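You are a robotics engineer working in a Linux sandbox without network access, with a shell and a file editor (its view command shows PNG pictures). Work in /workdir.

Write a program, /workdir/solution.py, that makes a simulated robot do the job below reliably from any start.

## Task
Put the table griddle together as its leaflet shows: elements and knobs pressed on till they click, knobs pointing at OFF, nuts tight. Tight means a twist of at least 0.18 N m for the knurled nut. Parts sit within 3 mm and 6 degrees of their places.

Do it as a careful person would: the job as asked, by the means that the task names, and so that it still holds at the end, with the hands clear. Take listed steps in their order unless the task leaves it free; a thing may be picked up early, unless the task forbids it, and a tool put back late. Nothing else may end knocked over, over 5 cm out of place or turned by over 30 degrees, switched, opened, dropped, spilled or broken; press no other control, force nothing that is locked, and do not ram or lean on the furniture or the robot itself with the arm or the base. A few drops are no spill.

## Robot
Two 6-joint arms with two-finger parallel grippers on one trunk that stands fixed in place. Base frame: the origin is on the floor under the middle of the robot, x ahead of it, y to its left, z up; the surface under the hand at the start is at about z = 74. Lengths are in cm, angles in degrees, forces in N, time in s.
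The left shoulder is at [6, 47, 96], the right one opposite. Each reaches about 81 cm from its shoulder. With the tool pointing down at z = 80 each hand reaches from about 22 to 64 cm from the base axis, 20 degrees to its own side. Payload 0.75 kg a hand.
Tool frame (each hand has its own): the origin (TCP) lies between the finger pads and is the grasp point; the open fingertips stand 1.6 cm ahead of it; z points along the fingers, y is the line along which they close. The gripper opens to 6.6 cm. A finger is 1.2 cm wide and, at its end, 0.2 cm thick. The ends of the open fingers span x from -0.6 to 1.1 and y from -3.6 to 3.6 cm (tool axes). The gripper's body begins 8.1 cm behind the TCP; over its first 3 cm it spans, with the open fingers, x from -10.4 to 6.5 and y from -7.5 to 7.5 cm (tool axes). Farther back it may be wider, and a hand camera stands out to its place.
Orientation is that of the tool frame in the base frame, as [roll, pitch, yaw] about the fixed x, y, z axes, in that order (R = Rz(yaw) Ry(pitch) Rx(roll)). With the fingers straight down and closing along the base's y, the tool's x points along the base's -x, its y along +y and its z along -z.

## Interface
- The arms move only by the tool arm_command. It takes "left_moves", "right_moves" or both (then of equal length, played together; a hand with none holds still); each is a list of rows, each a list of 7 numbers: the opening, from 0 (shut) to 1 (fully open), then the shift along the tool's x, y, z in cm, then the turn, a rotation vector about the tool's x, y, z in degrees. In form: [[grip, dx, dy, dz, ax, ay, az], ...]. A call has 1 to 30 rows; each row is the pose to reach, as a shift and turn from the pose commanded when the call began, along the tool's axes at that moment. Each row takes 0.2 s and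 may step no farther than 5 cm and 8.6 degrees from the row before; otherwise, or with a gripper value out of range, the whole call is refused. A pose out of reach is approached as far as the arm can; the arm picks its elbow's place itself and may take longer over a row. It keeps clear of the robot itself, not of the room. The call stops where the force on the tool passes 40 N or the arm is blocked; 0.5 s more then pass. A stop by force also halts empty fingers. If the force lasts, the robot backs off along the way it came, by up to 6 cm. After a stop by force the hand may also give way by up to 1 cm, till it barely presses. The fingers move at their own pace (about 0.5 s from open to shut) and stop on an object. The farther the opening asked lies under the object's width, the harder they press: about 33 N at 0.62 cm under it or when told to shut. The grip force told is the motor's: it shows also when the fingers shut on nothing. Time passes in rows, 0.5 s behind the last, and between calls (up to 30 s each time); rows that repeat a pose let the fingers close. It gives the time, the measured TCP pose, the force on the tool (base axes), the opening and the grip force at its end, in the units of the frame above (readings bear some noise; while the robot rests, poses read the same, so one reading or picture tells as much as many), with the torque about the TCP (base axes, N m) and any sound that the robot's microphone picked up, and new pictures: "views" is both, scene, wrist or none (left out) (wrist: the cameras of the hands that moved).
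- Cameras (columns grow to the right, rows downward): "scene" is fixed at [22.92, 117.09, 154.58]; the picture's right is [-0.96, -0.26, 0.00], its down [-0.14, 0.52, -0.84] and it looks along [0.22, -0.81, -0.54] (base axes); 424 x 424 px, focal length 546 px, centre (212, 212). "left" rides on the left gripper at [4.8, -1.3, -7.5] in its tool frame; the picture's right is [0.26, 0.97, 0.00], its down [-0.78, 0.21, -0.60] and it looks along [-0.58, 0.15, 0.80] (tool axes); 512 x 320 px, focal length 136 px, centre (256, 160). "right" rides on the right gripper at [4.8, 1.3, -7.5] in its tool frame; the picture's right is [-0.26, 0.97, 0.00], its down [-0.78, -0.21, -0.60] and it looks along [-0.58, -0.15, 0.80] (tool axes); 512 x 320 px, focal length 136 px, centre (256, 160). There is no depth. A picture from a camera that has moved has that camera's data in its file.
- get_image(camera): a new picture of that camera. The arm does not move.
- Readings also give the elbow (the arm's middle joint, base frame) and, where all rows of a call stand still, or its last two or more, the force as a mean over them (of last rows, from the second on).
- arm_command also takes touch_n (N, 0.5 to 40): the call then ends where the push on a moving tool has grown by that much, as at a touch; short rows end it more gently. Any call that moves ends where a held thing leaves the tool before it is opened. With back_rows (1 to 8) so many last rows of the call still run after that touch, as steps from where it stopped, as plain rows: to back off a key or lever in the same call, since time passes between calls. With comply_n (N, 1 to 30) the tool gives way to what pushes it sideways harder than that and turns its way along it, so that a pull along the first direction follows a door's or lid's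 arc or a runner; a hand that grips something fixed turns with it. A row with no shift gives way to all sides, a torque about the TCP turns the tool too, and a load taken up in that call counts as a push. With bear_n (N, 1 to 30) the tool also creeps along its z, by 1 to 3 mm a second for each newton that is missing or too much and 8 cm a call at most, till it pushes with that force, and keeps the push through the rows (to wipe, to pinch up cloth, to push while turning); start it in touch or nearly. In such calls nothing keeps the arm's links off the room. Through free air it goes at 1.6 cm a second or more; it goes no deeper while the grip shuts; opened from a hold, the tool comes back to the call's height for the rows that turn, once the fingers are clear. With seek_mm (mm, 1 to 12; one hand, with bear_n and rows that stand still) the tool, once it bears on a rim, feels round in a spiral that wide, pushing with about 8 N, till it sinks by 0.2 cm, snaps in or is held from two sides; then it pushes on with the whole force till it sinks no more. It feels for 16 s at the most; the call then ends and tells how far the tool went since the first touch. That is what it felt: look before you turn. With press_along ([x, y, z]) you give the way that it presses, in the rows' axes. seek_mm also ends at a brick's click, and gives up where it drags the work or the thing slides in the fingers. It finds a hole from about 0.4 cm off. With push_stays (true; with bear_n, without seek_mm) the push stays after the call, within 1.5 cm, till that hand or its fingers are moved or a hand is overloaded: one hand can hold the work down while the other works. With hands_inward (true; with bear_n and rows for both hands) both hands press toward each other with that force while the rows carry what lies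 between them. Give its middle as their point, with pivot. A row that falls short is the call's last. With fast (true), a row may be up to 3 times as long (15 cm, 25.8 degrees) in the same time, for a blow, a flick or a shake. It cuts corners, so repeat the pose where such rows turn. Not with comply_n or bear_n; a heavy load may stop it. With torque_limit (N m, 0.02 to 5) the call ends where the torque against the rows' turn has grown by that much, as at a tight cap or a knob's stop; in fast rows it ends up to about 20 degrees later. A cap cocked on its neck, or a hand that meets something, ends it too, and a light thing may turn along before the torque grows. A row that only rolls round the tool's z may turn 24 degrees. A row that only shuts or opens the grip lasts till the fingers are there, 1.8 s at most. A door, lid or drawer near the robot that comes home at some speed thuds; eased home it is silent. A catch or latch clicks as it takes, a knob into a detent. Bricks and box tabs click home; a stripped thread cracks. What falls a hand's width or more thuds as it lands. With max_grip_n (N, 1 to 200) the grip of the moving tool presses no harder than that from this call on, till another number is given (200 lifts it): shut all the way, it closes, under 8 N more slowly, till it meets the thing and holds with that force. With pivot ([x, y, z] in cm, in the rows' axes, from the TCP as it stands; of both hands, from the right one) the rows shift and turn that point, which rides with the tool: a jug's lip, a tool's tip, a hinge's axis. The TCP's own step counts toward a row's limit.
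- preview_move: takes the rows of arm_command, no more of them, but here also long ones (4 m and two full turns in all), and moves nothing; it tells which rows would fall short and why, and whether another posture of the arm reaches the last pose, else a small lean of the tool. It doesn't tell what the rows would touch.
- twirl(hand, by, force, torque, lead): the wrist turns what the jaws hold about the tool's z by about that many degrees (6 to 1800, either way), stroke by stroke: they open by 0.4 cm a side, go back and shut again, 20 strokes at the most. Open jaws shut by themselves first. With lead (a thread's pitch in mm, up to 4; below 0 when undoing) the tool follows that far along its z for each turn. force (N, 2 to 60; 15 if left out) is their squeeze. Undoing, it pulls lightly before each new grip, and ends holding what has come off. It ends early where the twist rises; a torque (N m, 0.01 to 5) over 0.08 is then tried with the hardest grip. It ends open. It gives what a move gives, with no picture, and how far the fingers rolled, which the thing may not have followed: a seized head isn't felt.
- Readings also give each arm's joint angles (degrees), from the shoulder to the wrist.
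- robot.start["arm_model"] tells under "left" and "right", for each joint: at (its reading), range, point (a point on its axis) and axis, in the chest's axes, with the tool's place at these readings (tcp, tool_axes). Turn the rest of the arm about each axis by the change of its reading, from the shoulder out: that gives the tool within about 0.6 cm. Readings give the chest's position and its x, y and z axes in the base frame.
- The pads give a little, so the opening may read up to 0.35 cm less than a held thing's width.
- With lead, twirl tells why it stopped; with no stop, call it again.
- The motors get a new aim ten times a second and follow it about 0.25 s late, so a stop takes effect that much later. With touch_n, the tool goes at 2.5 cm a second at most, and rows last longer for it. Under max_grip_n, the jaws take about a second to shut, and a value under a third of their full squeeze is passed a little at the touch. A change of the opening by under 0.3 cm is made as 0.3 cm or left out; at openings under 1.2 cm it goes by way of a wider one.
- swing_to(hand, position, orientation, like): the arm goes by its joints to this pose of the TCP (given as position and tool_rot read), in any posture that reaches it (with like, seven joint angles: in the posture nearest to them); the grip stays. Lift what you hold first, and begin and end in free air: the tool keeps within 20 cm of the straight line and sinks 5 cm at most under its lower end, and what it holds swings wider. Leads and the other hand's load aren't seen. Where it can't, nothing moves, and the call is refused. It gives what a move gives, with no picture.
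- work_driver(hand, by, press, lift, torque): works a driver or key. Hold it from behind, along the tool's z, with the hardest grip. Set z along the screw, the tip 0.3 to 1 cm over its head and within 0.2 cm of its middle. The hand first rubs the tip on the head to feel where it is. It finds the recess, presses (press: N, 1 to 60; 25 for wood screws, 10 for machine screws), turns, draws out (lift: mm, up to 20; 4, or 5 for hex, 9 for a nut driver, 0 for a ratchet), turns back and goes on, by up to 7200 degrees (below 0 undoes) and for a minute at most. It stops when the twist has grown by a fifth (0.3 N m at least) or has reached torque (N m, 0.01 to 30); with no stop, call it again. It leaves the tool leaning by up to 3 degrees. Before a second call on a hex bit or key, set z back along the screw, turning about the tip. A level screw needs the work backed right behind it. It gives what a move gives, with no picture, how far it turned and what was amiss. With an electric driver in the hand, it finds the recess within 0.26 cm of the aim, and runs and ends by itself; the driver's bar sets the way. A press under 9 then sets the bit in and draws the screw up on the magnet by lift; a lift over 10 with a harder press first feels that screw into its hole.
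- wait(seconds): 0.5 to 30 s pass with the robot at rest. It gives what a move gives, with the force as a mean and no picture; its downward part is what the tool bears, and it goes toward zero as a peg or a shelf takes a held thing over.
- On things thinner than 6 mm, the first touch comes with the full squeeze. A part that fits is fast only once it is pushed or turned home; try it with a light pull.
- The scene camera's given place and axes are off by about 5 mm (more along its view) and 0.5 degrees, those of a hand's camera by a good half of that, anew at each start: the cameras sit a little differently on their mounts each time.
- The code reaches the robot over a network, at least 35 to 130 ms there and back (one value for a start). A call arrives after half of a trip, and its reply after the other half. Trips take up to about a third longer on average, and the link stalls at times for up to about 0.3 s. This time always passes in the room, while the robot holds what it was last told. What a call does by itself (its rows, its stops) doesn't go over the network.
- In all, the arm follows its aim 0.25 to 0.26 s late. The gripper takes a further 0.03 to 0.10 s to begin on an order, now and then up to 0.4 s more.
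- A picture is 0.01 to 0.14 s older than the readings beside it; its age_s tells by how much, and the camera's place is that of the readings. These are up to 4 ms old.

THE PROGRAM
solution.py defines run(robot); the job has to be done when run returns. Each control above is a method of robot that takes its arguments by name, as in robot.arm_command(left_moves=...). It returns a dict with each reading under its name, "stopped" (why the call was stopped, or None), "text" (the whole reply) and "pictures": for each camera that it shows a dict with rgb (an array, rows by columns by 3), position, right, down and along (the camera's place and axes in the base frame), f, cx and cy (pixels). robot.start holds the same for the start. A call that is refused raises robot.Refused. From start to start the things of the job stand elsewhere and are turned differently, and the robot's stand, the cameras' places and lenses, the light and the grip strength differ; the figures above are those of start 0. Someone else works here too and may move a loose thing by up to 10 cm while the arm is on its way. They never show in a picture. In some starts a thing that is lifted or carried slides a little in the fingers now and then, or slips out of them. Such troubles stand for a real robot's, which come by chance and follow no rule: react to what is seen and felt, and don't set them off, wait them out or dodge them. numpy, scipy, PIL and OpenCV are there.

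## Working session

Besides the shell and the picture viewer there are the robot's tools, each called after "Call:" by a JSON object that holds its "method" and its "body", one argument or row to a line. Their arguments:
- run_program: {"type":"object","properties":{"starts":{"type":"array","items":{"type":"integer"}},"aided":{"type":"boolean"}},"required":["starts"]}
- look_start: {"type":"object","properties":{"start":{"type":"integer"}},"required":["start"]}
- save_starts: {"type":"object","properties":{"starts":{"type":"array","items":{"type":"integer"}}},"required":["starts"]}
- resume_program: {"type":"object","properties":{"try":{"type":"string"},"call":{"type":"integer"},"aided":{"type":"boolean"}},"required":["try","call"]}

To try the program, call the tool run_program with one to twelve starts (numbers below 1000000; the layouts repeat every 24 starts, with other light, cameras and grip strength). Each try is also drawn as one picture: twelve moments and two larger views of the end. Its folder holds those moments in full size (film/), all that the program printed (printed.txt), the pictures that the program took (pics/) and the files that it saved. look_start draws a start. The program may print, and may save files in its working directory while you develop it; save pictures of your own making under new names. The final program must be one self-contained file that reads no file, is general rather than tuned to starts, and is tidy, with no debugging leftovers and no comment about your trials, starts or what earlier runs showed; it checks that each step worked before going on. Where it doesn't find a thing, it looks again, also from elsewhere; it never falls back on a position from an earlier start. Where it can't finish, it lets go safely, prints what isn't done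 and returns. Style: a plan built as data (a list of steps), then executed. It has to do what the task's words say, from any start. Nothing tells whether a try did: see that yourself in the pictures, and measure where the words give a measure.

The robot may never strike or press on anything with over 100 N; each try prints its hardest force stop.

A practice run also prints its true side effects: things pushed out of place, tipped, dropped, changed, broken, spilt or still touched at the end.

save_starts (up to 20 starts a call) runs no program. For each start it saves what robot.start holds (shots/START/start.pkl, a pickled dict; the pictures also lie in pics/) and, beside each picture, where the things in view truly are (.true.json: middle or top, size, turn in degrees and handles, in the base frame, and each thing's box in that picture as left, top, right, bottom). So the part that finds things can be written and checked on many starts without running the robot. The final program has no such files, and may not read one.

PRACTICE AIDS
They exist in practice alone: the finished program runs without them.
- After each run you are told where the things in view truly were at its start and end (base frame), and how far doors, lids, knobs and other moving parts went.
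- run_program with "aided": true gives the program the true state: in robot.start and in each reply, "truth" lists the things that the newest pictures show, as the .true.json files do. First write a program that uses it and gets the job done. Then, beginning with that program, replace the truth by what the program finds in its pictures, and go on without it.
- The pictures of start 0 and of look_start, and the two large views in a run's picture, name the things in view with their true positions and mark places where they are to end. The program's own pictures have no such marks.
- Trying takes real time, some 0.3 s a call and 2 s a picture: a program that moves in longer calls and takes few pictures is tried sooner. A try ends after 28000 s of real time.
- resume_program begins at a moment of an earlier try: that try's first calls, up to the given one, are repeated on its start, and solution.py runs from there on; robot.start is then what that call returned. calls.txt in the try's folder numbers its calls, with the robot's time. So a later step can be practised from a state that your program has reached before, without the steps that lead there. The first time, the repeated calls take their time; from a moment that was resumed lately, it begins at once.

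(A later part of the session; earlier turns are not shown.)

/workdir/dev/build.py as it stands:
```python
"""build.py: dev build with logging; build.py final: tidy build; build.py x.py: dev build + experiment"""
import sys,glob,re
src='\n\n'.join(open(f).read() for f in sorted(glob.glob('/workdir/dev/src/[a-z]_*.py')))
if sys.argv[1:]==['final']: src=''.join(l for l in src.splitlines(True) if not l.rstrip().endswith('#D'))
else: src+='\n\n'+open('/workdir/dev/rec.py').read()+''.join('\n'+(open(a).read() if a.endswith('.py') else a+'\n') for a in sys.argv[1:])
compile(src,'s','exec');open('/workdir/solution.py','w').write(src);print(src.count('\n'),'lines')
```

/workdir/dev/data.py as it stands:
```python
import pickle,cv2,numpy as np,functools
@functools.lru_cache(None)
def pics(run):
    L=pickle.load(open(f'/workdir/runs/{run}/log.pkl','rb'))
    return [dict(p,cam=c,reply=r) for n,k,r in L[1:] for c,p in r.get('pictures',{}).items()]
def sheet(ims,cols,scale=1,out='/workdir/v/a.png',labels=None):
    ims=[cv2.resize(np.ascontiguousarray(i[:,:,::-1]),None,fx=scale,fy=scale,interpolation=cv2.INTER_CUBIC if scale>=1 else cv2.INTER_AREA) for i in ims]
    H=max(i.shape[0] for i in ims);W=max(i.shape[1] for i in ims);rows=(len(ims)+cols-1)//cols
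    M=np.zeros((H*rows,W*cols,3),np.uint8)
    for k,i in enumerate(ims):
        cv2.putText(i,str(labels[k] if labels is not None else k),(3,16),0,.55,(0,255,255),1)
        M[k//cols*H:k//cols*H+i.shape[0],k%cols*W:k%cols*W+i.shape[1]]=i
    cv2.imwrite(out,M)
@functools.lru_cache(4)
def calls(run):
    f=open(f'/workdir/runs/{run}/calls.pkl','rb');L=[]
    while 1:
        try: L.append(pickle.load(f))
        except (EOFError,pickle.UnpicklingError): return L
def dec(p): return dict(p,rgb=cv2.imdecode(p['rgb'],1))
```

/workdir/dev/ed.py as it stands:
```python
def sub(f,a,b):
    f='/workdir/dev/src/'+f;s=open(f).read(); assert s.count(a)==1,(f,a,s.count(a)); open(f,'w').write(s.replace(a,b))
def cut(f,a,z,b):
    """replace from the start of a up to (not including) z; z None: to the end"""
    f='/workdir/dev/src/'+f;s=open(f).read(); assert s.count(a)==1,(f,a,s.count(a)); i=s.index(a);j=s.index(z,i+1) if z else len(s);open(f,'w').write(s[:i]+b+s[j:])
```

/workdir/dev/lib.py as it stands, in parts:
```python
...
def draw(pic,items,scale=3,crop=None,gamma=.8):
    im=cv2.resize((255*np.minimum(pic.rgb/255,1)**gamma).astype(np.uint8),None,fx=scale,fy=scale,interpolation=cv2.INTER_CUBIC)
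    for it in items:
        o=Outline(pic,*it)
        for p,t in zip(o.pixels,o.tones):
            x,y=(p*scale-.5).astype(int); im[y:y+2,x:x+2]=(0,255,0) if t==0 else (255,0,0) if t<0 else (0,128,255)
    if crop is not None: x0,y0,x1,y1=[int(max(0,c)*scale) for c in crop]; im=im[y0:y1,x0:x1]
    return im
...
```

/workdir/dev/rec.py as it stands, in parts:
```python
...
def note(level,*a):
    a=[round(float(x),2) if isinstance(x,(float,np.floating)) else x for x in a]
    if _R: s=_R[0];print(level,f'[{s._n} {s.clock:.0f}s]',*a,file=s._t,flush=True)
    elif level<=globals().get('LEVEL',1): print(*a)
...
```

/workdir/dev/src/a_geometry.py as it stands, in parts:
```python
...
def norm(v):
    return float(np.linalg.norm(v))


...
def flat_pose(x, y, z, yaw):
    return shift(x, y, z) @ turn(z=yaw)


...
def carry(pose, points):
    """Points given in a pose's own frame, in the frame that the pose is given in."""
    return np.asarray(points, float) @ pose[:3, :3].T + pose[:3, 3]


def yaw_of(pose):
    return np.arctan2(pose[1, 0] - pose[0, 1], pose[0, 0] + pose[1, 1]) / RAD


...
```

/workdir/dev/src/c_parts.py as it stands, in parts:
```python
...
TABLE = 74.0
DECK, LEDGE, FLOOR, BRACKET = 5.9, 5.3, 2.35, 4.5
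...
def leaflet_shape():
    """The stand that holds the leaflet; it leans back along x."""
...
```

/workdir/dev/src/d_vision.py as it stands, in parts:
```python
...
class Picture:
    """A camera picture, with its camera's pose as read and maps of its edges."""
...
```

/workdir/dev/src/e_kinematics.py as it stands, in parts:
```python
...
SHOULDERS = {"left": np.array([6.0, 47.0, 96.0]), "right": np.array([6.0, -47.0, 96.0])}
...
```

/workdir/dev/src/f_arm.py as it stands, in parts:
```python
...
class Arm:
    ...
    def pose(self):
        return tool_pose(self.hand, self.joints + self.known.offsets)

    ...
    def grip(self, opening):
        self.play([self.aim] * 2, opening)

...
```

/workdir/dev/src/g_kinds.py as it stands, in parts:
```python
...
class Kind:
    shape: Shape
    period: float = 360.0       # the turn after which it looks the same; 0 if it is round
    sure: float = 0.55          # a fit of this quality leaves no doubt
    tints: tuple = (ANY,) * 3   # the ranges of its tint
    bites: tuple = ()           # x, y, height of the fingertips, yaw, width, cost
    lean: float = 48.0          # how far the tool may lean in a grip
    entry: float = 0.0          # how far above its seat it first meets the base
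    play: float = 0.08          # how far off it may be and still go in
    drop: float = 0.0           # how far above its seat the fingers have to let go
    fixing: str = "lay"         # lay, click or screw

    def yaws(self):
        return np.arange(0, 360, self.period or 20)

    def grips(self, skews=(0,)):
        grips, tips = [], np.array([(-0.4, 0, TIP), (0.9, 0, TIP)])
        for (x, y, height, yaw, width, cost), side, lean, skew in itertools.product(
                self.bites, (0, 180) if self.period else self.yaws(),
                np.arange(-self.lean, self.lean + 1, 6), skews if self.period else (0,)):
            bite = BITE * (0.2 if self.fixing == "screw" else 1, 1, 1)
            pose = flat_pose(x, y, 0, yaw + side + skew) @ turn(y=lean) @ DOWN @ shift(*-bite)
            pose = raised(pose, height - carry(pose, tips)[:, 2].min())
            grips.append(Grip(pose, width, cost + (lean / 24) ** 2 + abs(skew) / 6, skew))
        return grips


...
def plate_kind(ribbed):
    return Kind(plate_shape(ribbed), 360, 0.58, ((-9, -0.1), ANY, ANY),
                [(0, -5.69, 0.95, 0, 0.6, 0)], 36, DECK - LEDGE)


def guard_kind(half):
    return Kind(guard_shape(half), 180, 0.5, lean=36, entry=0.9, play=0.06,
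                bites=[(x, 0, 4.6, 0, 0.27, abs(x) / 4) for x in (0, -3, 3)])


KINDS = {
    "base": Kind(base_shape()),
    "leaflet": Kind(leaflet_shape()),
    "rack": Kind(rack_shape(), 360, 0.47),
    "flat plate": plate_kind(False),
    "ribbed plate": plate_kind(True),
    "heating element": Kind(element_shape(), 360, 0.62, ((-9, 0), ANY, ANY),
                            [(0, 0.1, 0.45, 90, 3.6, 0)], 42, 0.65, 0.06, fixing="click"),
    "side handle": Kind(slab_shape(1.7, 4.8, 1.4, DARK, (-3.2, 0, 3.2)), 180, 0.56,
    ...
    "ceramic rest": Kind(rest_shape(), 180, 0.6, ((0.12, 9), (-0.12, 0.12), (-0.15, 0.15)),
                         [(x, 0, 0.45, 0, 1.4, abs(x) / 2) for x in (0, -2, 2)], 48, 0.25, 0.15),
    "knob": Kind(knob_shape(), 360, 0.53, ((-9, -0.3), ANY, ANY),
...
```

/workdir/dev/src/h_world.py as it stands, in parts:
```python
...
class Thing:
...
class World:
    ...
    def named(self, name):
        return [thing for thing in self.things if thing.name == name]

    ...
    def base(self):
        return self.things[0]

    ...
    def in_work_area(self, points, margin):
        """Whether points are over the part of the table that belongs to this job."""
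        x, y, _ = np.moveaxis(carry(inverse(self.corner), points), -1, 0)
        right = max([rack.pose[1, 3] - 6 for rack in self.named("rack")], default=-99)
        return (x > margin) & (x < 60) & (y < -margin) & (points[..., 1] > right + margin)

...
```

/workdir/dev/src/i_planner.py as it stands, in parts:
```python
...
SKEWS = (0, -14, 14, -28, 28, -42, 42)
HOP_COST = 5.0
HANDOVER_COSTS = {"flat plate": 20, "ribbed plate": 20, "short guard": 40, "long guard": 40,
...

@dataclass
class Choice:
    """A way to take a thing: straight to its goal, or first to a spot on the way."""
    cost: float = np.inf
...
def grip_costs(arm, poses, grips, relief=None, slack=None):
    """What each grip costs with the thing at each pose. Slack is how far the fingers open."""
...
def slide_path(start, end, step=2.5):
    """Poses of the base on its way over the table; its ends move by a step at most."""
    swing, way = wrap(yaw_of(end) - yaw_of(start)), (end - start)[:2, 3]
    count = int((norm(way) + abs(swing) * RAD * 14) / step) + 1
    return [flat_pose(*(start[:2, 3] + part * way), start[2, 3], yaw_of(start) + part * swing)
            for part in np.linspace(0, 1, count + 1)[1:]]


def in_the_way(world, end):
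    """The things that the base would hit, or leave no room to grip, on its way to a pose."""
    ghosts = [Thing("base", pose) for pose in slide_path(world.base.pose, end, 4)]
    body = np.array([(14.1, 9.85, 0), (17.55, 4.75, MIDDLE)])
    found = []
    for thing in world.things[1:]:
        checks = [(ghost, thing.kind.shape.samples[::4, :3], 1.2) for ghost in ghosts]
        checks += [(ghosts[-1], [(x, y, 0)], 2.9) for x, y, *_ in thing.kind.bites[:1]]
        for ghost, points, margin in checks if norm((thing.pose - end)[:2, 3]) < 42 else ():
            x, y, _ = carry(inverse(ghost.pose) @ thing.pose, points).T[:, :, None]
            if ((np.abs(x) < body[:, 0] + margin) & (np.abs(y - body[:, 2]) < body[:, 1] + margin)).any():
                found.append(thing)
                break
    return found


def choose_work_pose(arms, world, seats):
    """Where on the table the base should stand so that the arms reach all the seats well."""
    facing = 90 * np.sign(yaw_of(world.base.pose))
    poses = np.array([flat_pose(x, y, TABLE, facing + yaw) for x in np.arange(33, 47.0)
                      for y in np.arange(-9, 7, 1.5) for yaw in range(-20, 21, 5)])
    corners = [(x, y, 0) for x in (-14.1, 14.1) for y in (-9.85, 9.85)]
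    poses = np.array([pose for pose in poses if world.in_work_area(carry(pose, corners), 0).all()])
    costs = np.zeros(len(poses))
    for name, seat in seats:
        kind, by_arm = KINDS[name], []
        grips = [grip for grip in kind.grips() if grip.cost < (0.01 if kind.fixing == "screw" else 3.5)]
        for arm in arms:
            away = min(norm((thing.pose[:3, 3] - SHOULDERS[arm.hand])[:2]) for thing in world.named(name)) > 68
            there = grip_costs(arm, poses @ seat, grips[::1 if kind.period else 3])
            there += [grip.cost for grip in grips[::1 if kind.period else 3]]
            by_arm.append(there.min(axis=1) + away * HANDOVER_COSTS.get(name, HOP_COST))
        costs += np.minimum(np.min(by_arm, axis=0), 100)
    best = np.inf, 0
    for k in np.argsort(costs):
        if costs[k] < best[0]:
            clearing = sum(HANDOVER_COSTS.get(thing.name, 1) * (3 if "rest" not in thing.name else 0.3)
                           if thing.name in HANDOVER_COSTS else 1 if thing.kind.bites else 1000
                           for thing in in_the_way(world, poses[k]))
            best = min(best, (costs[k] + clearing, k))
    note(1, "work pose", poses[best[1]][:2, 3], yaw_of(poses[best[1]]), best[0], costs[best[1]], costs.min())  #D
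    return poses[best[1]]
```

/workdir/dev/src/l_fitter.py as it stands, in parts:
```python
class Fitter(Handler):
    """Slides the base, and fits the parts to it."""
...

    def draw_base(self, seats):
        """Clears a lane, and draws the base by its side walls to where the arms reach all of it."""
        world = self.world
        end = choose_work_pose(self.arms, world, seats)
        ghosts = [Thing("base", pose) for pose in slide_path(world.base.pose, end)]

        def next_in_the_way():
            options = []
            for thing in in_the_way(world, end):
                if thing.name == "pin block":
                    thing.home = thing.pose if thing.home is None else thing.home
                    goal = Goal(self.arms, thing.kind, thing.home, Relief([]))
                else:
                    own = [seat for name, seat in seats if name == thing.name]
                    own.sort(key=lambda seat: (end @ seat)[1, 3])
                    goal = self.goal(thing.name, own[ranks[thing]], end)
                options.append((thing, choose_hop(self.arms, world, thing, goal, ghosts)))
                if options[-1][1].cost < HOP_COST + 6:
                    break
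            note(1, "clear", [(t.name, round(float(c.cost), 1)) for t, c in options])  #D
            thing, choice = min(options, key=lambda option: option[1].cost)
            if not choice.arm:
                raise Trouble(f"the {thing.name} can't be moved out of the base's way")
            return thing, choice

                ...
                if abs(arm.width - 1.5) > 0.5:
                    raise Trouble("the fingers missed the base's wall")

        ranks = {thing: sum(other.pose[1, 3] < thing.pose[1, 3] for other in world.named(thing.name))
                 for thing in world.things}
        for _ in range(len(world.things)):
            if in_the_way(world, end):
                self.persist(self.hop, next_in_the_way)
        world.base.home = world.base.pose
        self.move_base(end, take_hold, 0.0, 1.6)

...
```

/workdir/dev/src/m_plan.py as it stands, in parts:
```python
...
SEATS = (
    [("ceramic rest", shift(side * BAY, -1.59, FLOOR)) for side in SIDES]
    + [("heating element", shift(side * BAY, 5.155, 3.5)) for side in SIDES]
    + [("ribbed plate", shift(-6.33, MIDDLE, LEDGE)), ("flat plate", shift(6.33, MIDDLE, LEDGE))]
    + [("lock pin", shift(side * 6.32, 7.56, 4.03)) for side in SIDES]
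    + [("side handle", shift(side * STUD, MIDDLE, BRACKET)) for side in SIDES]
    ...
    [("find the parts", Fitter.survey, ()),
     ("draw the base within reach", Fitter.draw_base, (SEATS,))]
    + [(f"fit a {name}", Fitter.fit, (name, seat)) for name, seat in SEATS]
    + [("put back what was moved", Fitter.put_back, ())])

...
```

```bash
cd /workdir/dev && python - <<'E'
from ed import *
cut('i_planner.py','def choose_work_pose',None,'''def seat_costs(arms, world, poses, seats):
    """What it costs to bring parts to some seats, with the base at each of some poses."""
    costs = np.zeros(len(poses))
    for name, seat in seats:
        kind, by_arm = KINDS[name], []
        grips = [grip for grip in kind.grips() if grip.cost < (0.01 if kind.fixing == "screw" else 3.5)]
        grips = grips[::1 if kind.period else 3]
        for arm in arms:
            there = grip_costs(arm, poses @ seat, grips) + [grip.cost for grip in grips]
            away = min(norm((thing.pose[:3, 3] - SHOULDERS[arm.hand])[:2]) for thing in world.named(name))
            by_arm.append(there.min(axis=1) + (away > 68) * kind.bulk * HOP_COST)
        costs += np.minimum(np.min(by_arm, axis=0), 200)
    return costs


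def choose_work_pose(arms, world, seats, later):
    """Where the base should stand for some seats; if it can be, for the later ones too."""
    facing = 90 * np.sign(yaw_of(world.base.pose))
    poses = [flat_pose(x, y, TABLE, facing + yaw) for x in np.arange(33, 52, 1.2)
             for y in np.arange(-12, 9, 1.5) for yaw in range(-30, 31, 5)]
    corners = [(x, y, 0) for x in (-14.1, 14.1) for y in (-9.85, 9.85)]
    poses = np.array([world.base.pose] + [pose for pose in poses
                                          if world.in_work_area(carry(pose, corners), 0.5).all()])
    costs, then = (seat_costs(arms, world, poses, some) for some in (seats, later))
    costs += np.minimum(then, then.min() + SLIDE_COST)
    costs[1:] += SLIDE_COST
    best = costs[0], 0
    for k in np.argsort(costs):
        if costs[k] < best[0]:
            clearing = sum(0.6 * thing.kind.bulk ** 3 for thing in in_the_way(world, poses[k]))
            best = min(best, (costs[k] + clearing, k))
    note(1, "work pose", poses[best[1]][:2, 3], yaw_of(poses[best[1]]), best[0], costs[best[1]], costs.min(), costs[0])  #D
    return poses[best[1]], poses[then.argmin() if later else best[1]]
''')
cut('i_planner.py','HOP_COST = 5.0','\n\n@dataclass','HOP_COST, SLIDE_COST = 5.0, 5.0\n')
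sub('g_kinds.py','''    fixing: str = "lay"         # lay, click or screw
''','''    fixing: str = "lay"         # lay, click or screw
    bulk: float = 1.0           # how hard it is to find a spot to set it down
''')
sub('g_kinds.py','36, DECK - LEDGE)','42, DECK - LEDGE, bulk=6)')
sub('g_kinds.py','play=0.06,\n','play=0.06, bulk=20,\n')
sub('g_kinds.py','Kind(leaflet_shape())','Kind(leaflet_shape(), bulk=20)')
sub('g_kinds.py','360, 0.47)','360, 0.47, bulk=20)')
sub('g_kinds.py','0.65, 0.06, fixing="click")','0.65, 0.06, fixing="click", bulk=6)')
sub('g_kinds.py','48, 0.25, 0.15)','48, 0.25, 0.15, bulk=1.5)')
sub('l_fitter.py','def draw_base(self, seats):','def draw_base(self, seats, later):')
sub('l_fitter.py','''        end = choose_work_pose(self.arms, world, seats)
        ghosts = [Thing("base", pose) for pose in slide_path(world.base.pose, end)]
''','''        end, then = choose_work_pose(self.arms, world, seats, later)
        if np.allclose(end, world.base.pose):
            return
        ghosts = [Thing("base", pose) for pose in slide_path(world.base.pose, end) + [then]]
''')
sub('l_fitter.py','for name, seat in seats if','for name, seat in seats + later if')
sub('l_fitter.py','        world.base.home = world.base.pose\n','        if world.base.home is None:\n            world.base.home = world.base.pose\n')
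sub('i_planner.py','    for thing in world.things[1:]:\n        checks','    for thing in [thing for thing in world.things[1:] if thing.seat is None]:\n        checks')
cut('m_plan.py','''     ("draw the base within''','    + [("put back','''     ("draw the base within reach", Fitter.draw_base, (SEATS[:4], SEATS[4:]))]
    + [(f"fit a {name}", Fitter.fit, (name, seat)) for name, seat in SEATS[:4]]
    + [("draw the base within reach", Fitter.draw_base, (SEATS[4:], []))]
    + [(f"fit a {name}", Fitter.fit, (name, seat)) for name, seat in SEATS[4:]]
''')
E
cat > pt.sh <<'E'
(timeout 280 python plantest.py 24 1 3 4 5 6 7 > o1 2>&1 & timeout 280 python plantest.py 8 9 11 12 13 14 15 > o2 2>&1; wait; cat o1 o2 | sed -E 's/ [a-z]+:[lr](0|6|12|18|24)(->\([^)]*\))?( |$)/ /g; s/ [a-z]+:[lr](0|6|12|18|24)(->\([^)]*\))?( |$)/ /g;s/ [a-z]+:[lr](0|6|12|18|24)(->\([^)]*\))?( |$)/ /g;s/ [a-z]+:[lr](0|6|12|18|24)(->\([^)]*\))?( |$)/ /g' | cut -c1-420)
E
sh pt.sh
```

```text
24 (55,4,-94) cpu 12 picks 30 BASE(45,-2,-60) heati:r30 BASE(39,-9,-90) flat:l36 side:l42s-14->(40,-12^) knurl:l42->(42,-10^) BASE(55,4,-94) 
1 (53,1,92) cpu 19 picks 29 BASE(38,-4,115) ribbe:l30 knob:r12 BASE(53,1,92) 
3 (55,-11,90) cpu 17 picks 30 BASE(39,-9,120) ceram:r36s-42->(55,-30) ribbe:l42 knob:r12 BASE(55,-11,90) 
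4 (52,10,-92) cpu 19 picks 31 BASE(39,3,-65) heati:r36 BASE(34,-6,-90) knurl:l30->(37,-8^) BASE(52,10,-92) 
5 (50,-10,-90) cpu 16 picks 29 ceram:r30->(60,-44) heati:r30 BASE(34,-9,-90) flat:l30 side:l42s42->(36,-14^) knurl:l36->(40,-8^) BASE(50,-10,-90) 
6 (52,-2,-95) cpu 20 picks 29 BASE(39,-3,-65) knurl:l36->(40,9^) knurl:l42->(44,-10^) long:r36 BASE(52,-2,-95) 
7 (55,4,-91) cpu 14 picks 30 greas:l30->(66,28) BASE(41,0,-80) ceram:r48s42->(60,-16) heati:r36 BASE(39,-4,-90) lock:r42->(45,-12^) knurl:l30->(41,-8^) short:r36 greas:l30 BASE(55,4,-91) 
8 (57,-6,-97) cpu 13 picks 30 BASE(39,-8,-90) !!no grip takes the ceramic rest to its place!! flat:l30 knurl:l36->(42,-9^) short:r30 BASE(57,-6,-97) 
9 (53,-1,-90) cpu 15 picks 28 BASE(37,-4,-75) knurl:l36->(41,-8^) BASE(53,-1,-90) 
11 (58,6,-88) cpu 16 picks 33 knob:r30->(54,-25) BASE(44,3,-65) heati:r30->(45,-22) heati:r42 BASE(39,-6,-90) flat:l30 lock:l42 knurl:l30->(49,22) knurl:l36->(41,-10^) short:r30 BASE(58,6,-88) 
12 (52,-0,-92) cpu 20 picks 32 BASE(37,-3,-75) ceram:r30s-28->(58,-16) short:r30 BASE(52,-0,-92) 
13 (54,0,-91) cpu 17 picks 28 BASE(38,-4,-75) side:l36s-14->(40,-8^) knurl:l36->(42,-8^) BASE(54,0,-91) 
14 (55,4,95) cpu 18 picks 38 BASE(43,2,110) ceram:r36->(60,-10) ceram:r30->(60,-10) ceram:r30->(60,-10) ceram:r30->(60,-10) ceram:r30->(60,-10) ceram:r30->(60,-10) ceram:r30->(60,-10) ceram:r30->(60,-10) !!loops!! knurl:l30->(54,30) short:r30 knob:l42 BASE(55,4,95) 
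15 (56,-5,-93) cpu 16 picks 29 pin:l36->(69,15) BASE(39,-9,-90) ceram:r42s-42->(55,-21) flat:l36 knurl:l30->(41,-6^) BASE(56,-5,-93) pin:l36->(35,-12)
```

```bash
cd /workdir/dev && python build.py LAST=9
```

```text
2115 lines
```

Call:
{"method": "run_program", "body": {
  "starts": [9,13]
}}

```text
start 9: the program crashed; ended at 554 s after 313 calls; force stops 0; side effects: tg pin block was pushed out of place; picture: runs/014_start9/film.png
truly, at the start (base frame, cm): griddle base middle [53.2, -0.4, 77.5], turned -90.0 degrees; long splash guard middle [43.9, -35.4, 77.7], turned 0.0 degrees; grease cup middle [35.4, -15.8, 75.4], turned -27.0 degrees; ceramic rest middle [26.8, -37.4, 74.6], turned 79.0 degrees; ribbed plate middle [33.0, 25.5, 75.3], turned -90.0 degrees; lock pin middle [39.6, 7.5, 75.5], turned 43.0 degrees; side handle middle [30.9, 37.5, 74.7], turned -61.0 degrees; short splash guard middle [36.2, -38.6, 77.7], turned 0.0 degrees; ceramic rest middle [68.5, -27.9, 74.6], turned 28.0 degrees; flat plate middle [50.3, 25.1, 75.3], turned -88.0 degrees; lock pin middle [34.8, 2.4, 75.5], turned 168.0 degrees; side handle middle [47.0, 38.5, 74.7], turned -18.0 degrees; short splash guard middle [51.6, -38.6, 77.7], turned 0.0 degrees; heating element middle [32.7, -26.4, 74.7], turned -90.0 degrees; knurled nut middle [60.0, 37.3, 74.6], turned 147.0 degrees; heating element middle [45.1, -27.2, 74.7], turned 90.0 degrees
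truly, at the end (base frame, cm): griddle base middle [37.2, -4.5, 77.5], turned -75.0 degrees; long splash guard middle [43.9, -35.4, 77.7], turned 0.0 degrees; grease cup middle [55.7, -25.8, 75.4], turned -20.0 degrees; ceramic rest middle [26.8, -37.4, 74.6], turned 79.0 degrees; ribbed plate middle [33.0, 25.5, 75.3], turned -90.0 degrees; side handle middle [30.9, 37.5, 74.7], turned -61.0 degrees; short splash guard middle [36.2, -38.6, 77.7], turned 0.0 degrees; ceramic rest middle [40.8, -6.7, 76.9], turned -119.0 degrees; flat plate middle [50.3, 25.1, 75.3], turned -88.0 degrees; lock pin middle [51.1, -30.9, 74.8], turned -168.0 degrees; side handle middle [47.0, 38.5, 74.7], turned -18.0 degrees; short splash guard middle [51.6, -38.6, 77.7], turned 0.0 degrees; heating element middle [32.7, -26.4, 74.7], turned -90.0 degrees; knurled nut middle [60.0, 37.3, 74.6], turned 147.0 degrees; heating element middle [45.1, -27.2, 74.7], turned 90.0 degrees; knurled nut middle [70.5, 25.5, 74.6], turned -47.0 degrees
Trying again: the lock pin is not seen where it should be
Trying again: the lock pin is not seen where it should be
Trying again: the lock pin is not seen where it should be
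Trying again: the ceramic rest did not go in
Trying again: the ceramic rest is not seen where it should be
Stopped, because row 1 steps farther than a row can; nothing moved. Not done: fit a ceramic rest; fit a ceramic rest; fit a heating element; fit a heating element; draw the base within reach; fit a ribbed plate; fit a flat plate; fit a lock pin; fit a lock pin; fit a side handle; fit a side handle; fit a knurled nut; fit a knurled nut; fit a short guard; fit a short guard; fit a long guard; fit a grease cup; fit a knob; fit a knob; fit a knob; put back what was moved
Traceback (most recent call last):
  File "solution.py", line 2071, in run
    fitter.park(arm)
    ~~~~~~~~~~~^^^^^
  File "solution.py", line 1480, in park
    arm.move(*self.route(arm, pose, arm.opening))
    ~~~~~~~~^^^^^^^^^^^^^^^^^^^^^^^^^^^^^^^^^^^^^
  File "solution.py", line 961, in move
    self.play(self.track(*poses, speed=speed), opening)
    ~~~~~~~~~^^^^^^^^^^^^^^^^^^^^^^^^^^^^^^^^^^^^^^^^^^
  File "solution.py", line 966, in play
    play_together({self: aims})
    ~~~~~~~~~~~~~^^^^^^^^^^^^^^
  File "solution.py", line 1028, in play_together
    reply = arms[0].robot.arm_command(**moves)
  File "solution.py", line 2088, in f
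    try: r=getattr(s._r,n)(**k)
           ~~~~~~~~~~~~~~~^^^^^
Refused: row 1 steps farther than a row can; nothing moved

start 13: the program crashed; ended at 562 s after 295 calls; force stops 0; side effects: tg pin block was pushed out of place; picture: runs/014_start13/film.png
truly, at the start (base frame, cm): griddle base middle [54.0, 0.5, 77.5], turned -91.0 degrees; long splash guard middle [53.1, -36.1, 77.7], turned -9.0 degrees; grease cup middle [36.7, -11.5, 75.4], turned 98.0 degrees; ceramic rest middle [54.2, -27.1, 74.6], turned -93.0 degrees; ribbed plate middle [34.4, 26.5, 75.3], turned -83.0 degrees; lock pin middle [56.4, -20.3, 75.5], turned -81.0 degrees; side handle middle [36.9, 37.9, 74.7], turned -89.0 degrees; short splash guard middle [45.0, -38.1, 77.7], turned -9.0 degrees; ceramic rest middle [61.7, -26.0, 74.6], turned -133.0 degrees; flat plate middle [50.2, 26.5, 75.3], turned -87.0 degrees; lock pin middle [27.1, -18.7, 75.5], turned 94.0 degrees; side handle middle [68.9, 37.6, 74.7], turned -30.0 degrees; short splash guard middle [60.2, -40.4, 77.7], turned -9.0 degrees; heating element middle [30.8, -29.0, 74.7], turned -92.0 degrees; knurled nut middle [65.2, 27.7, 74.6], turned 75.0 degrees; heating element middle [46.7, -26.2, 74.7], turned -91.0 degrees
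truly, at the end (base frame, cm): griddle base middle [37.7, -4.1, 77.5], turned -75.0 degrees; long splash guard middle [53.1, -36.1, 77.7], turned -9.0 degrees; grease cup middle [31.2, -37.7, 75.4], turned -170.0 degrees; ceramic rest middle [56.5, -13.6, 74.6], turned -133.0 degrees; ribbed plate middle [34.4, 26.5, 75.3], turned -83.0 degrees; lock pin middle [56.4, -20.3, 75.5], turned -81.0 degrees; side handle middle [36.9, 37.9, 74.7], turned -89.0 degrees; short splash guard middle [45.0, -38.1, 77.7], turned -9.0 degrees; ceramic rest middle [36.1, -0.4, 78.3], turned 12.0 degrees; flat plate middle [50.2, 26.5, 75.3], turned -87.0 degrees; side handle middle [68.9, 37.6, 74.7], turned -30.0 degrees; short splash guard middle [60.2, -40.4, 77.7], turned -9.0 degrees; heating element middle [30.8, -29.0, 74.7], turned -92.0 degrees; knurled nut middle [65.2, 27.7, 74.6], turned 75.0 degrees; heating element middle [46.7, -26.2, 74.7], turned -91.0 degrees; knurled nut middle [70.7, 26.8, 74.6], turned 120.0 degrees
Trying again: the ceramic rest did not go in
Trying again: the ceramic rest did not go in
Trying again: the ceramic rest is not seen where it should be
Stopped, because row 1 steps farther than a row can; nothing moved. Not done: fit a ceramic rest; fit a ceramic rest; fit a heating element; fit a heating element; draw the base within reach; fit a ribbed plate; fit a flat plate; fit a lock pin; fit a lock pin; fit a side handle; fit a side handle; fit a knurled nut; fit a knurled nut; fit a short guard; fit a short guard; fit a long guard; fit a grease cup; fit a knob; fit a knob; fit a knob; put back what was moved
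Traceback (most recent call last):
  File "solution.py", line 2071, in run
    fitter.park(arm)
    ~~~~~~~~~~~^^^^^
  File "solution.py", line 1480, in park
    arm.move(*self.route(arm, pose, arm.opening))
    ~~~~~~~~^^^^^^^^^^^^^^^^^^^^^^^^^^^^^^^^^^^^^
  File "solution.py", line 961, in move
    self.play(self.track(*poses, speed=speed), opening)
    ~~~~~~~~~^^^^^^^^^^^^^^^^^^^^^^^^^^^^^^^^^^^^^^^^^^
  File "solution.py", line 966, in play
    play_together({self: aims})
    ~~~~~~~~~~~~~^^^^^^^^^^^^^^
  File "solution.py", line 1028, in play_together
    reply = arms[0].robot.arm_command(**moves)
  File "solution.py", line 2088, in f
    try: r=getattr(s._r,n)(**k)
           ~~~~~~~~~~~~~~~^^^^^
Refused: row 1 steps farther than a row can; nothing moved
```

```bash
cd /workdir/runs/014_start9 && sed -n '/step 1 /,$p' log.txt | grep -v '^3' | sed 's/ sd .*//' | cut -c1-170 | grep -v 'peck [12][0-9]\|candidates' | head -135
```

```text
0 [74 100s] == step 1 cpu 23.36
1 [74 100s] work pose [36.6 -4.5] -75.0 23.71 20.11 18.91 64.55
1 [74 100s] clear [('grease cup', 6.2)]
0 [74 100s] pick grease cup right [ 35.19 -15.84  73.97] lean 0.0 skew 0 [ 47.09  32.5  101.63  -0.99  45.01  70.42]
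2 [77 130s] measure grease cup q 0.75 share 1.0 surprise 0.46 [ 0.04  0.02  0.01 -0.02  0.17  0.38]
2 [79 133s] measure grease cup q 0.75 share 1.0 surprise 0.85 [-0.01  0.03 -0.01  0.06  0.34 -0.07]
1 [81 138s] gripped 3.29 of 3.4 [-0.04 -0.06  0.06  0.27  0.02  0.12]
2 [83 140s] measure grease cup q 0.75 share 0.81 surprise 0.71 [-0.   -0.03  0.01 -0.44 -1.    0.14]
0 [83 140s] set down grease cup [ 55.4 -26.   74. ] -19.89
2 [85 143s] measure grease cup q 0.77 share 0.8 surprise 0.18 [-0.    0.01 -0.01  0.2  -0.11 -0.07]
2 [91 152s] measure grease cup q 0.77 share 1.0 surprise 0.83 [ 0.01  0.   -0.03 -0.02 -0.65  0.06]
1 [91 152s] clear [('pin block', 7.8)]
0 [91 152s] pick pin block right [30.41 -6.79 74.15] lean 12.0 skew 0 [ 56.45  34.88  99.4   10.36  35.48 -46.05]
2 [93 157s] measure pin block q 0.81 share 1.0 surprise 0.37 [ 0.    0.02  0.07  0.03  0.04 -0.03]
2 [95 160s] measure pin block q 0.77 share 1.0 surprise 0.34 [ 0.    0.    0.01  0.14 -0.01 -0.01]
1 [97 165s] gripped 2.68 of 2.76 [-0.02  0.04  0.01 -0.07 -0.05 -0.05]
2 [99 167s] measure pin block q 0.79 share 0.8 surprise 0.45 [ 0.01 -0.01 -0.02 -0.57 -0.48 -0.17]
0 [99 167s] set down pin block [ 65.  -36.8  74. ] -101.13
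2 [101 174s] measure pin block q 0.8 share 0.82 surprise 0.67 [-0.03 -0.01 -0.    0.64  0.78  0.13]
2 [107 182s] measure pin block q 0.82 share 1.0 surprise 0.9 [0.02 0.01 0.21 0.02 0.08 0.05]
1 [107 182s] clear [('knob', 6.3)]
0 [107 182s] pick knob left [37.96 13.54 73.87] lean 0.0 skew 0 [-45.57  38.76  90.76  -0.97  51.23 -24.99]
2 [110 190s] measure knob q 0.76 share 1.0 surprise 0.69 [-0.11  0.09  0.12 -0.04 -0.05 -0.5 ]
2 [112 193s] measure knob q 0.75 share 1.0 surprise 0.77 [ 0.01 -0.02  0.06 -0.08 -0.15 -0.6 ]
1 [114 196s] gripped 0.89 of 0.9 [ 0.13  0.07 -0.06 -0.12  0.4  -0.04]
2 [116 198s] measure knob q 0.74 share 0.65 surprise 0.92 [-0.01  0.   -0.03 -1.08 -0.19  0.68]
0 [116 198s] set down knob [41.  38.8 74. ] -137.36
2 [118 202s] measure knob q 0.78 share 0.65 surprise 0.28 [-0.   -0.01  0.02 -0.17  0.12  0.04]
2 [124 211s] measure knob q 0.77 share 1.0 surprise 0.69 [ 0.03 -0.03 -0.03  0.26 -0.3  -1.27]
1 [124 211s] clear [('knob', 7.6)]
0 [124 211s] pick knob left [26.7   7.63 73.92] lean 0.0 skew 0 [-61.71  36.22  95.76  -1.04  48.87  14.98]
2 [126 214s] measure knob q 0.76 share 1.0 surprise 1.03 [-0.14 -0.07  0.16  0.12  0.21  0.31]
2 [128 217s] measure knob q 0.73 share 1.0 surprise 0.7 [0.01 0.01 0.04 0.03 0.21 0.48]
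1 [130 221s] gripped 0.89 of 0.9 [ 0.12  0.02 -0.03  0.22  0.3  -0.19]
2 [132 223s] measure knob q 0.7 share 0.65 surprise 0.62 [-0.    0.04 -0.02  0.49 -0.56 -0.05]
0 [132 223s] set down knob [53.  37.6 74. ] -59.13
2 [134 228s] measure knob q 0.78 share 0.65 surprise 0.81 [ 0.    0.   -0.02 -0.74 -0.62 -0.69]
2 [140 236s] measure knob q 0.75 share 1.0 surprise 0.33 [ 0.01 -0.02 -0.   -0.01  0.19  0.59]
1 [140 236s] clear [('lock pin', 6.5)]
0 [140 236s] pick lock pin right [34.74  2.32 73.99] lean 12.0 skew 0 [61.8  49.25 68.42 -6.48 50.44 20.55]
2 [143 244s] measure lock pin q 0.64 share 1.0 surprise 0.61 [-0.03  0.04 -0.07 -0.    0.11  0.  ]
2 [145 246s] measure lock pin q 0.58 share 1.0 surprise 1.08 [ 0.01 -0.02  0.11  0.08 -0.09 -0.  ]
1 [147 250s] gripped 1.43 of 1.56 [-0.3  -0.01 -0.72 -0.29 -0.19  0.39]
2 [149 252s] measure lock pin q 0.57 share 0.43 surprise 9.26 [-0.02  0.03  0.1   3.13 -2.37  0.  ]
2 [149 252s] measure lock pin q 0.67 share 0.42 surprise 7.5 [-0.7  -0.14  0.28 -1.61 13.88 -0.  ]
0 [149 252s] set down lock pin [ 53.  -30.8  74. ] -79.31
2 [151 257s] measure lock pin q 0.67 share 0.46 surprise 6.21 [-0.01  0.03  0.04  1.92 -1.    0.  ]
2 [151 257s] measure lock pin q 0.65 share 0.48 surprise 1.27 [-0.02  0.35  0.01  7.09 -0.14  0.  ]
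2 [157 266s] measure lock pin q 0.26 share 1.0 surprise 1.77 [ 0.15 -0.49  0.09  0.16  0.01  0.  ]
0 [157 266s] TROUBLE the lock pin is not seen where it should be
1 [164 277s] clear [('lock pin', 5.7)]
0 [164 277s] pick lock pin left [39.49  7.76 74.02] lean 0.0 skew 0 [-48.75  46.44  73.3   -1.04  61.08 -28.12]
2 [167 285s] measure lock pin q 0.63 share 1.0 surprise 0.71 [ 0.04 -0.29 -0.06 -0.12  0.1  -0.  ]
2 [169 288s] measure lock pin q 0.53 share 1.0 surprise 0.4 [-0.01 -0.03  0.02  0.11 -0.04  0.  ]
1 [171 291s] gripped 1.45 of 1.56 [-0.21 -0.07 -0.32  0.25 -0.67 -0.07]
2 [173 293s] measure lock pin q 0.5 share 0.42 surprise 71.8 [-0.24  0.05  0.07  0.42  4.04 -0.  ]
2 [173 293s] measure lock pin q 0.4 share 0.47 surprise 18.64 [-0.4  -0.16 -0.46 -2.41 -1.51  0.  ]
0 [173 293s] TROUBLE the lock pin is not seen where it should be
0 [174 296s] set down lock pin [36.2 10.  74. ] -18.59
2 [176 298s] measure lock pin q 0.7 share 0.41 surprise 13.56 [-0.04  0.02  0.05 -0.13 -1.38  0.  ]
2 [176 298s] measure lock pin q 0.69 share 0.45 surprise 5.93 [ 0.11 -0.09  0.35 -2.54 -7.51 -0.03]
2 [182 306s] measure lock pin q 0.05 share 1.0 surprise 0.88 [-0.17 -0.19  0.02  0.16 -0.05 -0.  ]
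0 [182 306s] TROUBLE the lock pin is not seen where it should be
1 [186 314s] clear [('lock pin', 5.7)]
0 [186 314s] pick lock pin left [39.33  7.39 73.95] lean 0.0 skew 0 [-49.16  46.82  72.72  -1.01  61.27 -28.55]
2 [188 317s] measure lock pin q 0.62 share 1.0 surprise 3.55 [-0.07 -0.3  -0.69  0.09 -0.16 -0.  ]
2 [190 319s] measure lock pin q 0.6 share 1.0 surprise 2.29 [-0.01 -0.05 -0.28  0.06  0.01 -0.  ]
1 [192 323s] gripped 1.44 of 1.56 [ 0.02  0.12  0.04 -0.04  0.15  0.01]
2 [194 325s] measure lock pin q 0.47 share 0.35 surprise 5.51 [ 0.04 -0.06 -0.09 -0.14  0.1  -0.  ]
2 [194 325s] measure lock pin q 0.52 share 0.36 surprise 4.06 [ 0.02 -0.27 -0.2  -4.76  1.78 -0.  ]
0 [194 325s] set down lock pin [25.4 11.2 74. ] -67.13
2 [196 329s] measure lock pin q 0.78 share 0.35 surprise 2.41 [-0.    0.08  0.04  1.3  -0.58  0.  ]
2 [202 337s] measure lock pin q 0.75 share 1.0 surprise 3.63 [-0.12  0.33 -0.81  0.48 -0.41  0.  ]
1 [202 337s] hold left 0.38 [-13.35  -1.2    5.36] 6.0
1 [202 337s] hold right 0.21 [13.35 -1.2   5.36] 6.0
2 [205 345s] measure base q 0.77 share 0.4 surprise 0.42 [0.02 0.01 0.04 0.01 0.14 0.06]
2 [208 352s] measure base q 0.75 share 0.32 surprise 0.44 [-0.01 -0.05 -0.05  0.11 -0.08 -0.1 ]
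2 [213 363s] slide 9 [-0.29 -0.14 -0.02 -5.84 -1.38 15.3  -3.6  -3.1   1.5 ] [-0.03 -0.12 -0.01 -5.76 -1.69 14.1   7.8  -2.7   1.48]
2 [214 364s] slide 8 [-0.46 -0.16 -0.02 -6.37 -1.62 15.1  -1.1   1.    1.5 ] [ 0.02 -0.11 -0.03 -5.82 -1.91 14.4   8.3   0.9   1.48]
2 [215 366s] slide 7 [-0.27 -0.12 -0.02 -7.2  -1.92 14.3   0.6   5.3   1.5 ] [ 0.06 -0.07 -0.01 -5.78 -2.12 12.6   7.5   0.5   1.48]
2 [216 367s] slide 6 [-0.16 -0.09 -0.01 -7.67 -2.13 16.   -0.4  -2.9   1.5 ] [ 0.05 -0.03 -0.   -5.68 -2.25 12.6   7.4   0.8   1.48]
2 [217 369s] slide 5 [-0.21 -0.05 -0.04 -7.97 -2.3  14.9  -2.1  -3.1   1.5 ] [ 0.02  0.02 -0.01 -5.59 -2.31 11.6   7.9   1.8   1.48]
2 [218 370s] slide 4 [-0.07  0.09 -0.05 -8.35 -2.38 15.1   1.8  -0.4   1.48] [ 0.12  0.15 -0.01 -5.55 -2.26  9.9   6.3   0.1   1.48]
2 [219 372s] slide 3 [-0.14  0.07 -0.04 -8.47 -2.22 14.1   2.    1.3   1.48] [-0.08  0.1   0.02 -5.32 -1.99 10.4   4.3   0.9   1.48]
2 [220 373s] slide 2 [-0.11  0.06 -0.05 -8.72 -2.1  15.4   1.3   4.    1.48] [-0.06  0.12  0.01 -5.46 -1.81 12.2   5.5   0.3   1.48]
2 [221 374s] slide 1 [-0.22  0.05 -0.05 -8.91 -1.99 14.1   2.9   5.6   1.48] [-0.09  0.13  0.03 -5.56 -1.6  12.4   3.5   2.3   1.48]
2 [225 380s] measure base q 0.76 share 0.41 surprise 0.46 [ 0.05  0.3   0.07 -0.06 -0.04 -0.6 ]
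0 [227 386s] base moved [37.06 -4.57 74.06] -75.6 [ 0.18  0.42  0.06 -0.06 -0.04 -0.6 ]
0 [227 386s] == step 2 cpu 39.52
1 [227 386s] choose 0.95 [(4.4, 'right'), (3.0, 'right')]
0 [227 386s] pick ceramic rest right [ 68.31 -28.1   73.97] lean 24.0 skew 0 [ 15.79  60.67  51.06   6.34  44.17 -20.31]
2 [229 390s] measure ceramic rest q 0.81 share 1.0 surprise 1.52 [ 0.04 -0.08  0.01 -0.5  -0.32 -0.24]
2 [231 393s] measure ceramic rest q 0.81 share 1.0 surprise 0.8 [ 0.01 -0.01 -0.02 -0.11 -0.29 -0.1 ]
1 [233 396s] gripped 1.27 of 1.4 [-0.03  0.04 -0.27  0.03  0.14  0.29]
2 [235 398s] measure ceramic rest q 0.78 share 0.53 surprise 1.95 [ 0.15  0.    0.    1.87 -0.83  0.52]
2 [237 404s] measure ceramic rest q 0.64 share 0.54 surprise 2.98 [-0.04 -0.02  0.04 -4.1   0.29 -0.95]
2 [237 404s] measure base q 0.79 share 0.33 surprise 0.44 [ 0.06  0.11 -0.04 -0.01  0.05  0.12]
2 [239 407s] measure ceramic rest q 0.74 share 0.54 surprise 2.37 [-0.15  0.01  0.16 -1.03  1.48  0.21]
2 [239 407s] measure base q 0.69 share 0.2 surprise 0.45 [-0.06  0.02 -0.01  0.03 -0.02 -0.  ]
1 [240 410s] peck 0 offset [0. 0.] at [ 0.2   0.24  0.56  0.7  -0.41 -0.21] sunk -0.31
1 [241 414s] peck 1 offset [-0.09  0.08] at [ 0.08  0.23  0.57  0.86 -0.54  0.  ] sunk -0.32
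1 [242 417s] peck 2 offset [ 0.01 -0.17] at [ 0.03 -0.14  0.56  0.4  -0.12 -0.34] sunk -0.31
1 [243 420s] peck 3 offset [0.13 0.16] at [ 0.18  0.16  0.55  0.83 -0.46 -0.26] sunk -0.3
1 [244 424s] peck 4 offset [-0.24 -0.04] at [-0.1   0.06  0.54  1.   -0.31 -0.12] sunk -0.29
1 [245 427s] peck 5 offset [ 0.23 -0.14] at [ 0.3  -0.14  0.55  0.64 -0.52 -0.26] sunk -0.3
2 [247 429s] measure ceramic rest q 0.74 share 0.54 surprise 0.8 [-0.07  0.    0.04 -0.44  1.01  0.09]
2 [247 429s] measure base q 0.68 share 0.19 surprise 0.3 [ 0.01 -0.01  0.01  0.03 -0.11 -0.02]
1 [248 432s] peck 6 offset [-0.08  0.28] at [-0.17  0.33  0.6   0.83 -0.17 -0.25] sunk -0.35
1 [249 436s] peck 7 offset [-0.15 -0.28] at [-0.03 -0.33  0.6   0.67 -0.31 -0.4 ] sunk -0.35
1 [250 439s] peck 8 offset [0.32 0.12] at [ 0.21  0.02  0.59  0.54  0.11 -0.17] sunk -0.34
1 [251 442s] peck 9 offset [-0.33  0.14] at [-0.13  0.02  0.58  0.73 -0.2  -0.46] sunk -0.33
2 [255 451s] measure ceramic rest q 0.73 share 0.53 surprise 0.56 [-0.05 -0.    0.03 -0.05  0.87 -0.08]
2 [255 451s] measure base q 0.67 share 0.19 surprise 0.33 [ 0.01 -0.03 -0.01 -0.08  0.03 -0.03]
2 [263 473s] measure ceramic rest q 0.72 share 0.52 surprise 0.84 [ 0.06 -0.   -0.05 -0.32  0.6   0.03]
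2 [263 473s] measure base q 0.67 share 0.18 surprise 0.42 [ 0.    0.06  0.01  0.03 -0.03  0.07]
0 [269 493s] TROUBLE the ceramic rest did not go in
0 [270 495s] set down ceramic rest [48.2  7.6 74. ] -87.42
2 [273 504s] measure ceramic rest q 0.64 share 0.52 surprise 2.54 [ 0.07  0.   -0.04  3.12  0.83  0.56]
1 [274 506s] SAID arm_command  ['right hand out of reach, approached as far as the arm can: row 2 (row 2: joint 2 at its end (1 is at the shoulder); short by 0.9 cm and 1
2 [279 510s] measure ceramic rest q 0.0 share 0.0 surprise 0.0 [-0. -0.  0.  0.  0.  0.]
0 [279 510s] TROUBLE the ceramic rest is not seen where it should be
1 [290 530s] SAID arm_command  ['right hand out of reach, approached as far as the arm can: row 5 (row 5: the arm is stretched; short by 0.9 cm and 1.0 degrees)']
1 [292 532s] SAID arm_command  ['right hand out of reach, approached as far as the arm can: row 1 (row 1: the arm is stretched; short by 2.5 cm and 1.0 degrees)']
1 [294 532s] SAID arm_command  ['right hand out of reach, approached as far as the arm can: row 1 (row 1: the arm is stretched; short by 3.1 cm and 4.0 degrees)']
1 [296 534s] SAID arm_command  ['right hand out of reach, approached as far as the arm can: row 1 (row 1: the arm is stretched; short by 3.2 cm and 1.0 degrees)']
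1 [298 535s] SAID arm_command  ['right hand out of reach, approached as far as the arm can: row 1 (row 1: the arm is stretched; short by 4.0 cm and 3.0 degrees)']
1 [300 536s] SAID arm_command  ['right hand out of reach, approached as far as the arm can: row 1 (row 1: the arm is stretched; short by 4.8 cm and 2.0 degrees)']
1 [302 538s] SAID arm_command  ['right hand out of reach, approached as far as the arm can: row 1 (row 1: the arm is stretched; short by 3.5 cm and 5.0 degrees)']
1 [303 539s] SAID arm_command  ['right hand out of reach, approached as far as the arm can: row 3 (row 3: the arm is stretched; short by 2.9 cm and 3.0 degrees)']
1 [305 540s] SAID arm_command  ['right hand out of reach, approached as far as the arm can: row 1 (row 1: the arm is stretched; short by 4.0 cm and 5.0 degrees)']
1 [306 541s] SAID arm_command  ['right hand out of reach, approached as far as the arm can: row 1 (row 1: the arm is stretched; short by 2.7 cm and 5.0 degrees)']
1 [307 541s] close look ceramic rest 0.0 [24.29 -3.71]
0 [311 550s] REFUSED arm_command row 1 steps farther than a row can; nothing moved
0 [311 550s] STOPPED row 1 steps farther than a row can; nothing moved
0 [313 554s] REFUSED arm_command row 1 steps farther than a row can; nothing moved
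```

```bash
cd /workdir/dev && grep '^3 \[\(14[4-7]\|16[89]\|170\|23[0-2]\|24[01]\) ' ../runs/014_start9/log.txt | cut -c1-170; grep -n 'peck [0-3] \|gripped\|pick\|set down' ../runs/014_start13/log.txt | tail -n 17 | cut -c1-150
cat > show.py <<'E'
"""show.py run n1 n2 ... : pictures with the fits made in them; env C=x0,y0,x1,y1 S=scale N=cols RAW=1"""
from lib import *
import sys
L=calls(sys.argv[1]);ims=[];lab=[]
crop=eval(os.environ.get('C','166,50,346,210'));sc=int(os.environ.get('S',3))
P={r['n']:r for n,k,r in L if n=='get_image'}
for n in map(int,sys.argv[2:]):
    n=min(P,key=lambda m:abs(m-n));pic=Picture(dec(list(P[n]['pictures'].values())[0]))
    fits={k['name']:k['pose'] for nm,k,r in L if nm=='data:fit' and k['n']==n}
    ims.append(draw(pic,[] if os.environ.get('RAW') else [(KINDS[a].shape,b) for a,b in fits.items()],sc,crop));lab.append(n)
sheet(ims,int(os.environ.get('N',3)),labels=lab)
E
C=196,70,316,180 S=4 python show.py 014_start9 145 149 151 169 173 176
```

```text
3 [144 246s] approach [-0.08  0.03  0.01  0.1  -0.04 -0.1 ] lag [-0.24  0.33  0.02  0.21  0.16 -0.21] F [0.8 0.5 1.9]
3 [146 249s] approach [0.1  0.1  0.75 0.34 0.02 0.06] lag [-0.07  0.55  0.32 -0.1  -0.13  0.27] F [-1.2 -3.   1.7]
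3 [168 288s] approach [-0.01 -0.08  0.02  0.18  0.06 -0.24] lag [-0.05  0.1   0.55 -0.23 -0.34 -0.28] F [ 1.1 -0.8  2.2]
3 [170 290s] approach [ 0.15 -0.18  0.3  -0.53 -0.42  0.07] lag [ 0.12  0.57  0.24  0.2   0.27 -0.17] F [-1.4  3.   2.3]
3 [230 393s] approach [-0.12  0.19 -0.04  0.07 -0.18  0.18] lag [-0.24  0.74 -0.35 -0.12  0.66  0.13] F [-0.2  0.4  1.2]
3 [232 395s] approach [-0.03  0.14  0.31  0.16 -0.22  0.08] lag [-0.22  0.85 -0.34 -0.23  0.71  0.17] F [-2.4 -0.4  2.4]
3 [240 410s] approach [-0.2  -0.24 -0.31 -0.7   0.41  0.21] lag [-0.17 -0.35 -0.04 -0.17  0.33  0.35] F [-3.4 -5.6 11.4]
3 [241 414s] approach [-0.25 -0.24 -0.32 -0.86  0.54 -0.  ] lag [-0.22 -0.35 -0.02 -0.1   0.25  0.02] F [-0.1 -3.   9.8]
72:0 [141 238s] pick knob left [29.38 10.17 73.96] lean 6.0 skew 0 [-57.93  37.89  92.66   1.97  56.65 -12.8 ]
77:1 [148 252s] gripped 0.88 of 0.9 [ 0.12  0.02  0.1  -0.12  0.02 -0.08]
79:0 [150 254s] set down knob [27.8 14.8 74. ] -172.79
104:0 [183 317s] pick ceramic rest right [ 54.48 -27.41  74.03] lean 6.0 skew 0 [ 19.31  47.45  74.81   9.43  56.29 -69.98]
109:1 [189 328s] gripped 1.28 of 1.4 [-0.05 -0.    0.    0.04  0.02  0.11]
117:1 [196 341s] peck 0 offset [0. 0.] at [ 0.19  0.2   0.5   0.58 -0.57 -0.23] sunk -0.25
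119:1 [197 345s] peck 1 offset [-0.09  0.08] at [-0.06  0.03  0.14  0.17 -0.16 -0.06] sunk 0.11
121:1 [198 348s] peck 2 offset [ 0.01 -0.17] at [-0.04 -0.01  0.15  0.14 -0.07 -0.05] sunk 0.1
123:1 [199 351s] peck 3 offset [0.13 0.16] at [ 0.02  0.1   0.45  0.13 -0.07 -0.07] sunk -0.2
174:0 [226 425s] set down ceramic rest [ 56.6 -14.   74. ] -132.91
179:0 [234 438s] pick ceramic rest right [ 62.   -26.27  73.99] lean 12.0 skew 0 [ 17.59  57.33  55.42   9.85  57.81 -32.  ]
184:1 [240 446s] gripped 1.28 of 1.4 [ 0.12 -0.01 -0.09  0.03  0.43  0.08]
192:1 [247 460s] peck 0 offset [0. 0.] at [ 0.5   0.25  0.64  0.85 -0.51 -0.3 ] sunk -0.39
194:1 [248 463s] peck 1 offset [-0.09  0.08] at [-0.21  0.31  0.45  0.75 -0.12  0.42] sunk -0.2
196:1 [249 466s] peck 2 offset [ 0.01 -0.17] at [-0.06 -0.08  0.43  0.51 -0.29 -0.19] sunk -0.18
198:1 [250 469s] peck 3 offset [0.13 0.16] at [ 0.33  0.16  0.6   0.69 -0.25 -0.32] sunk -0.35
249:0 [277 543s] set down ceramic rest [47. 16. 74.] -166.78
```

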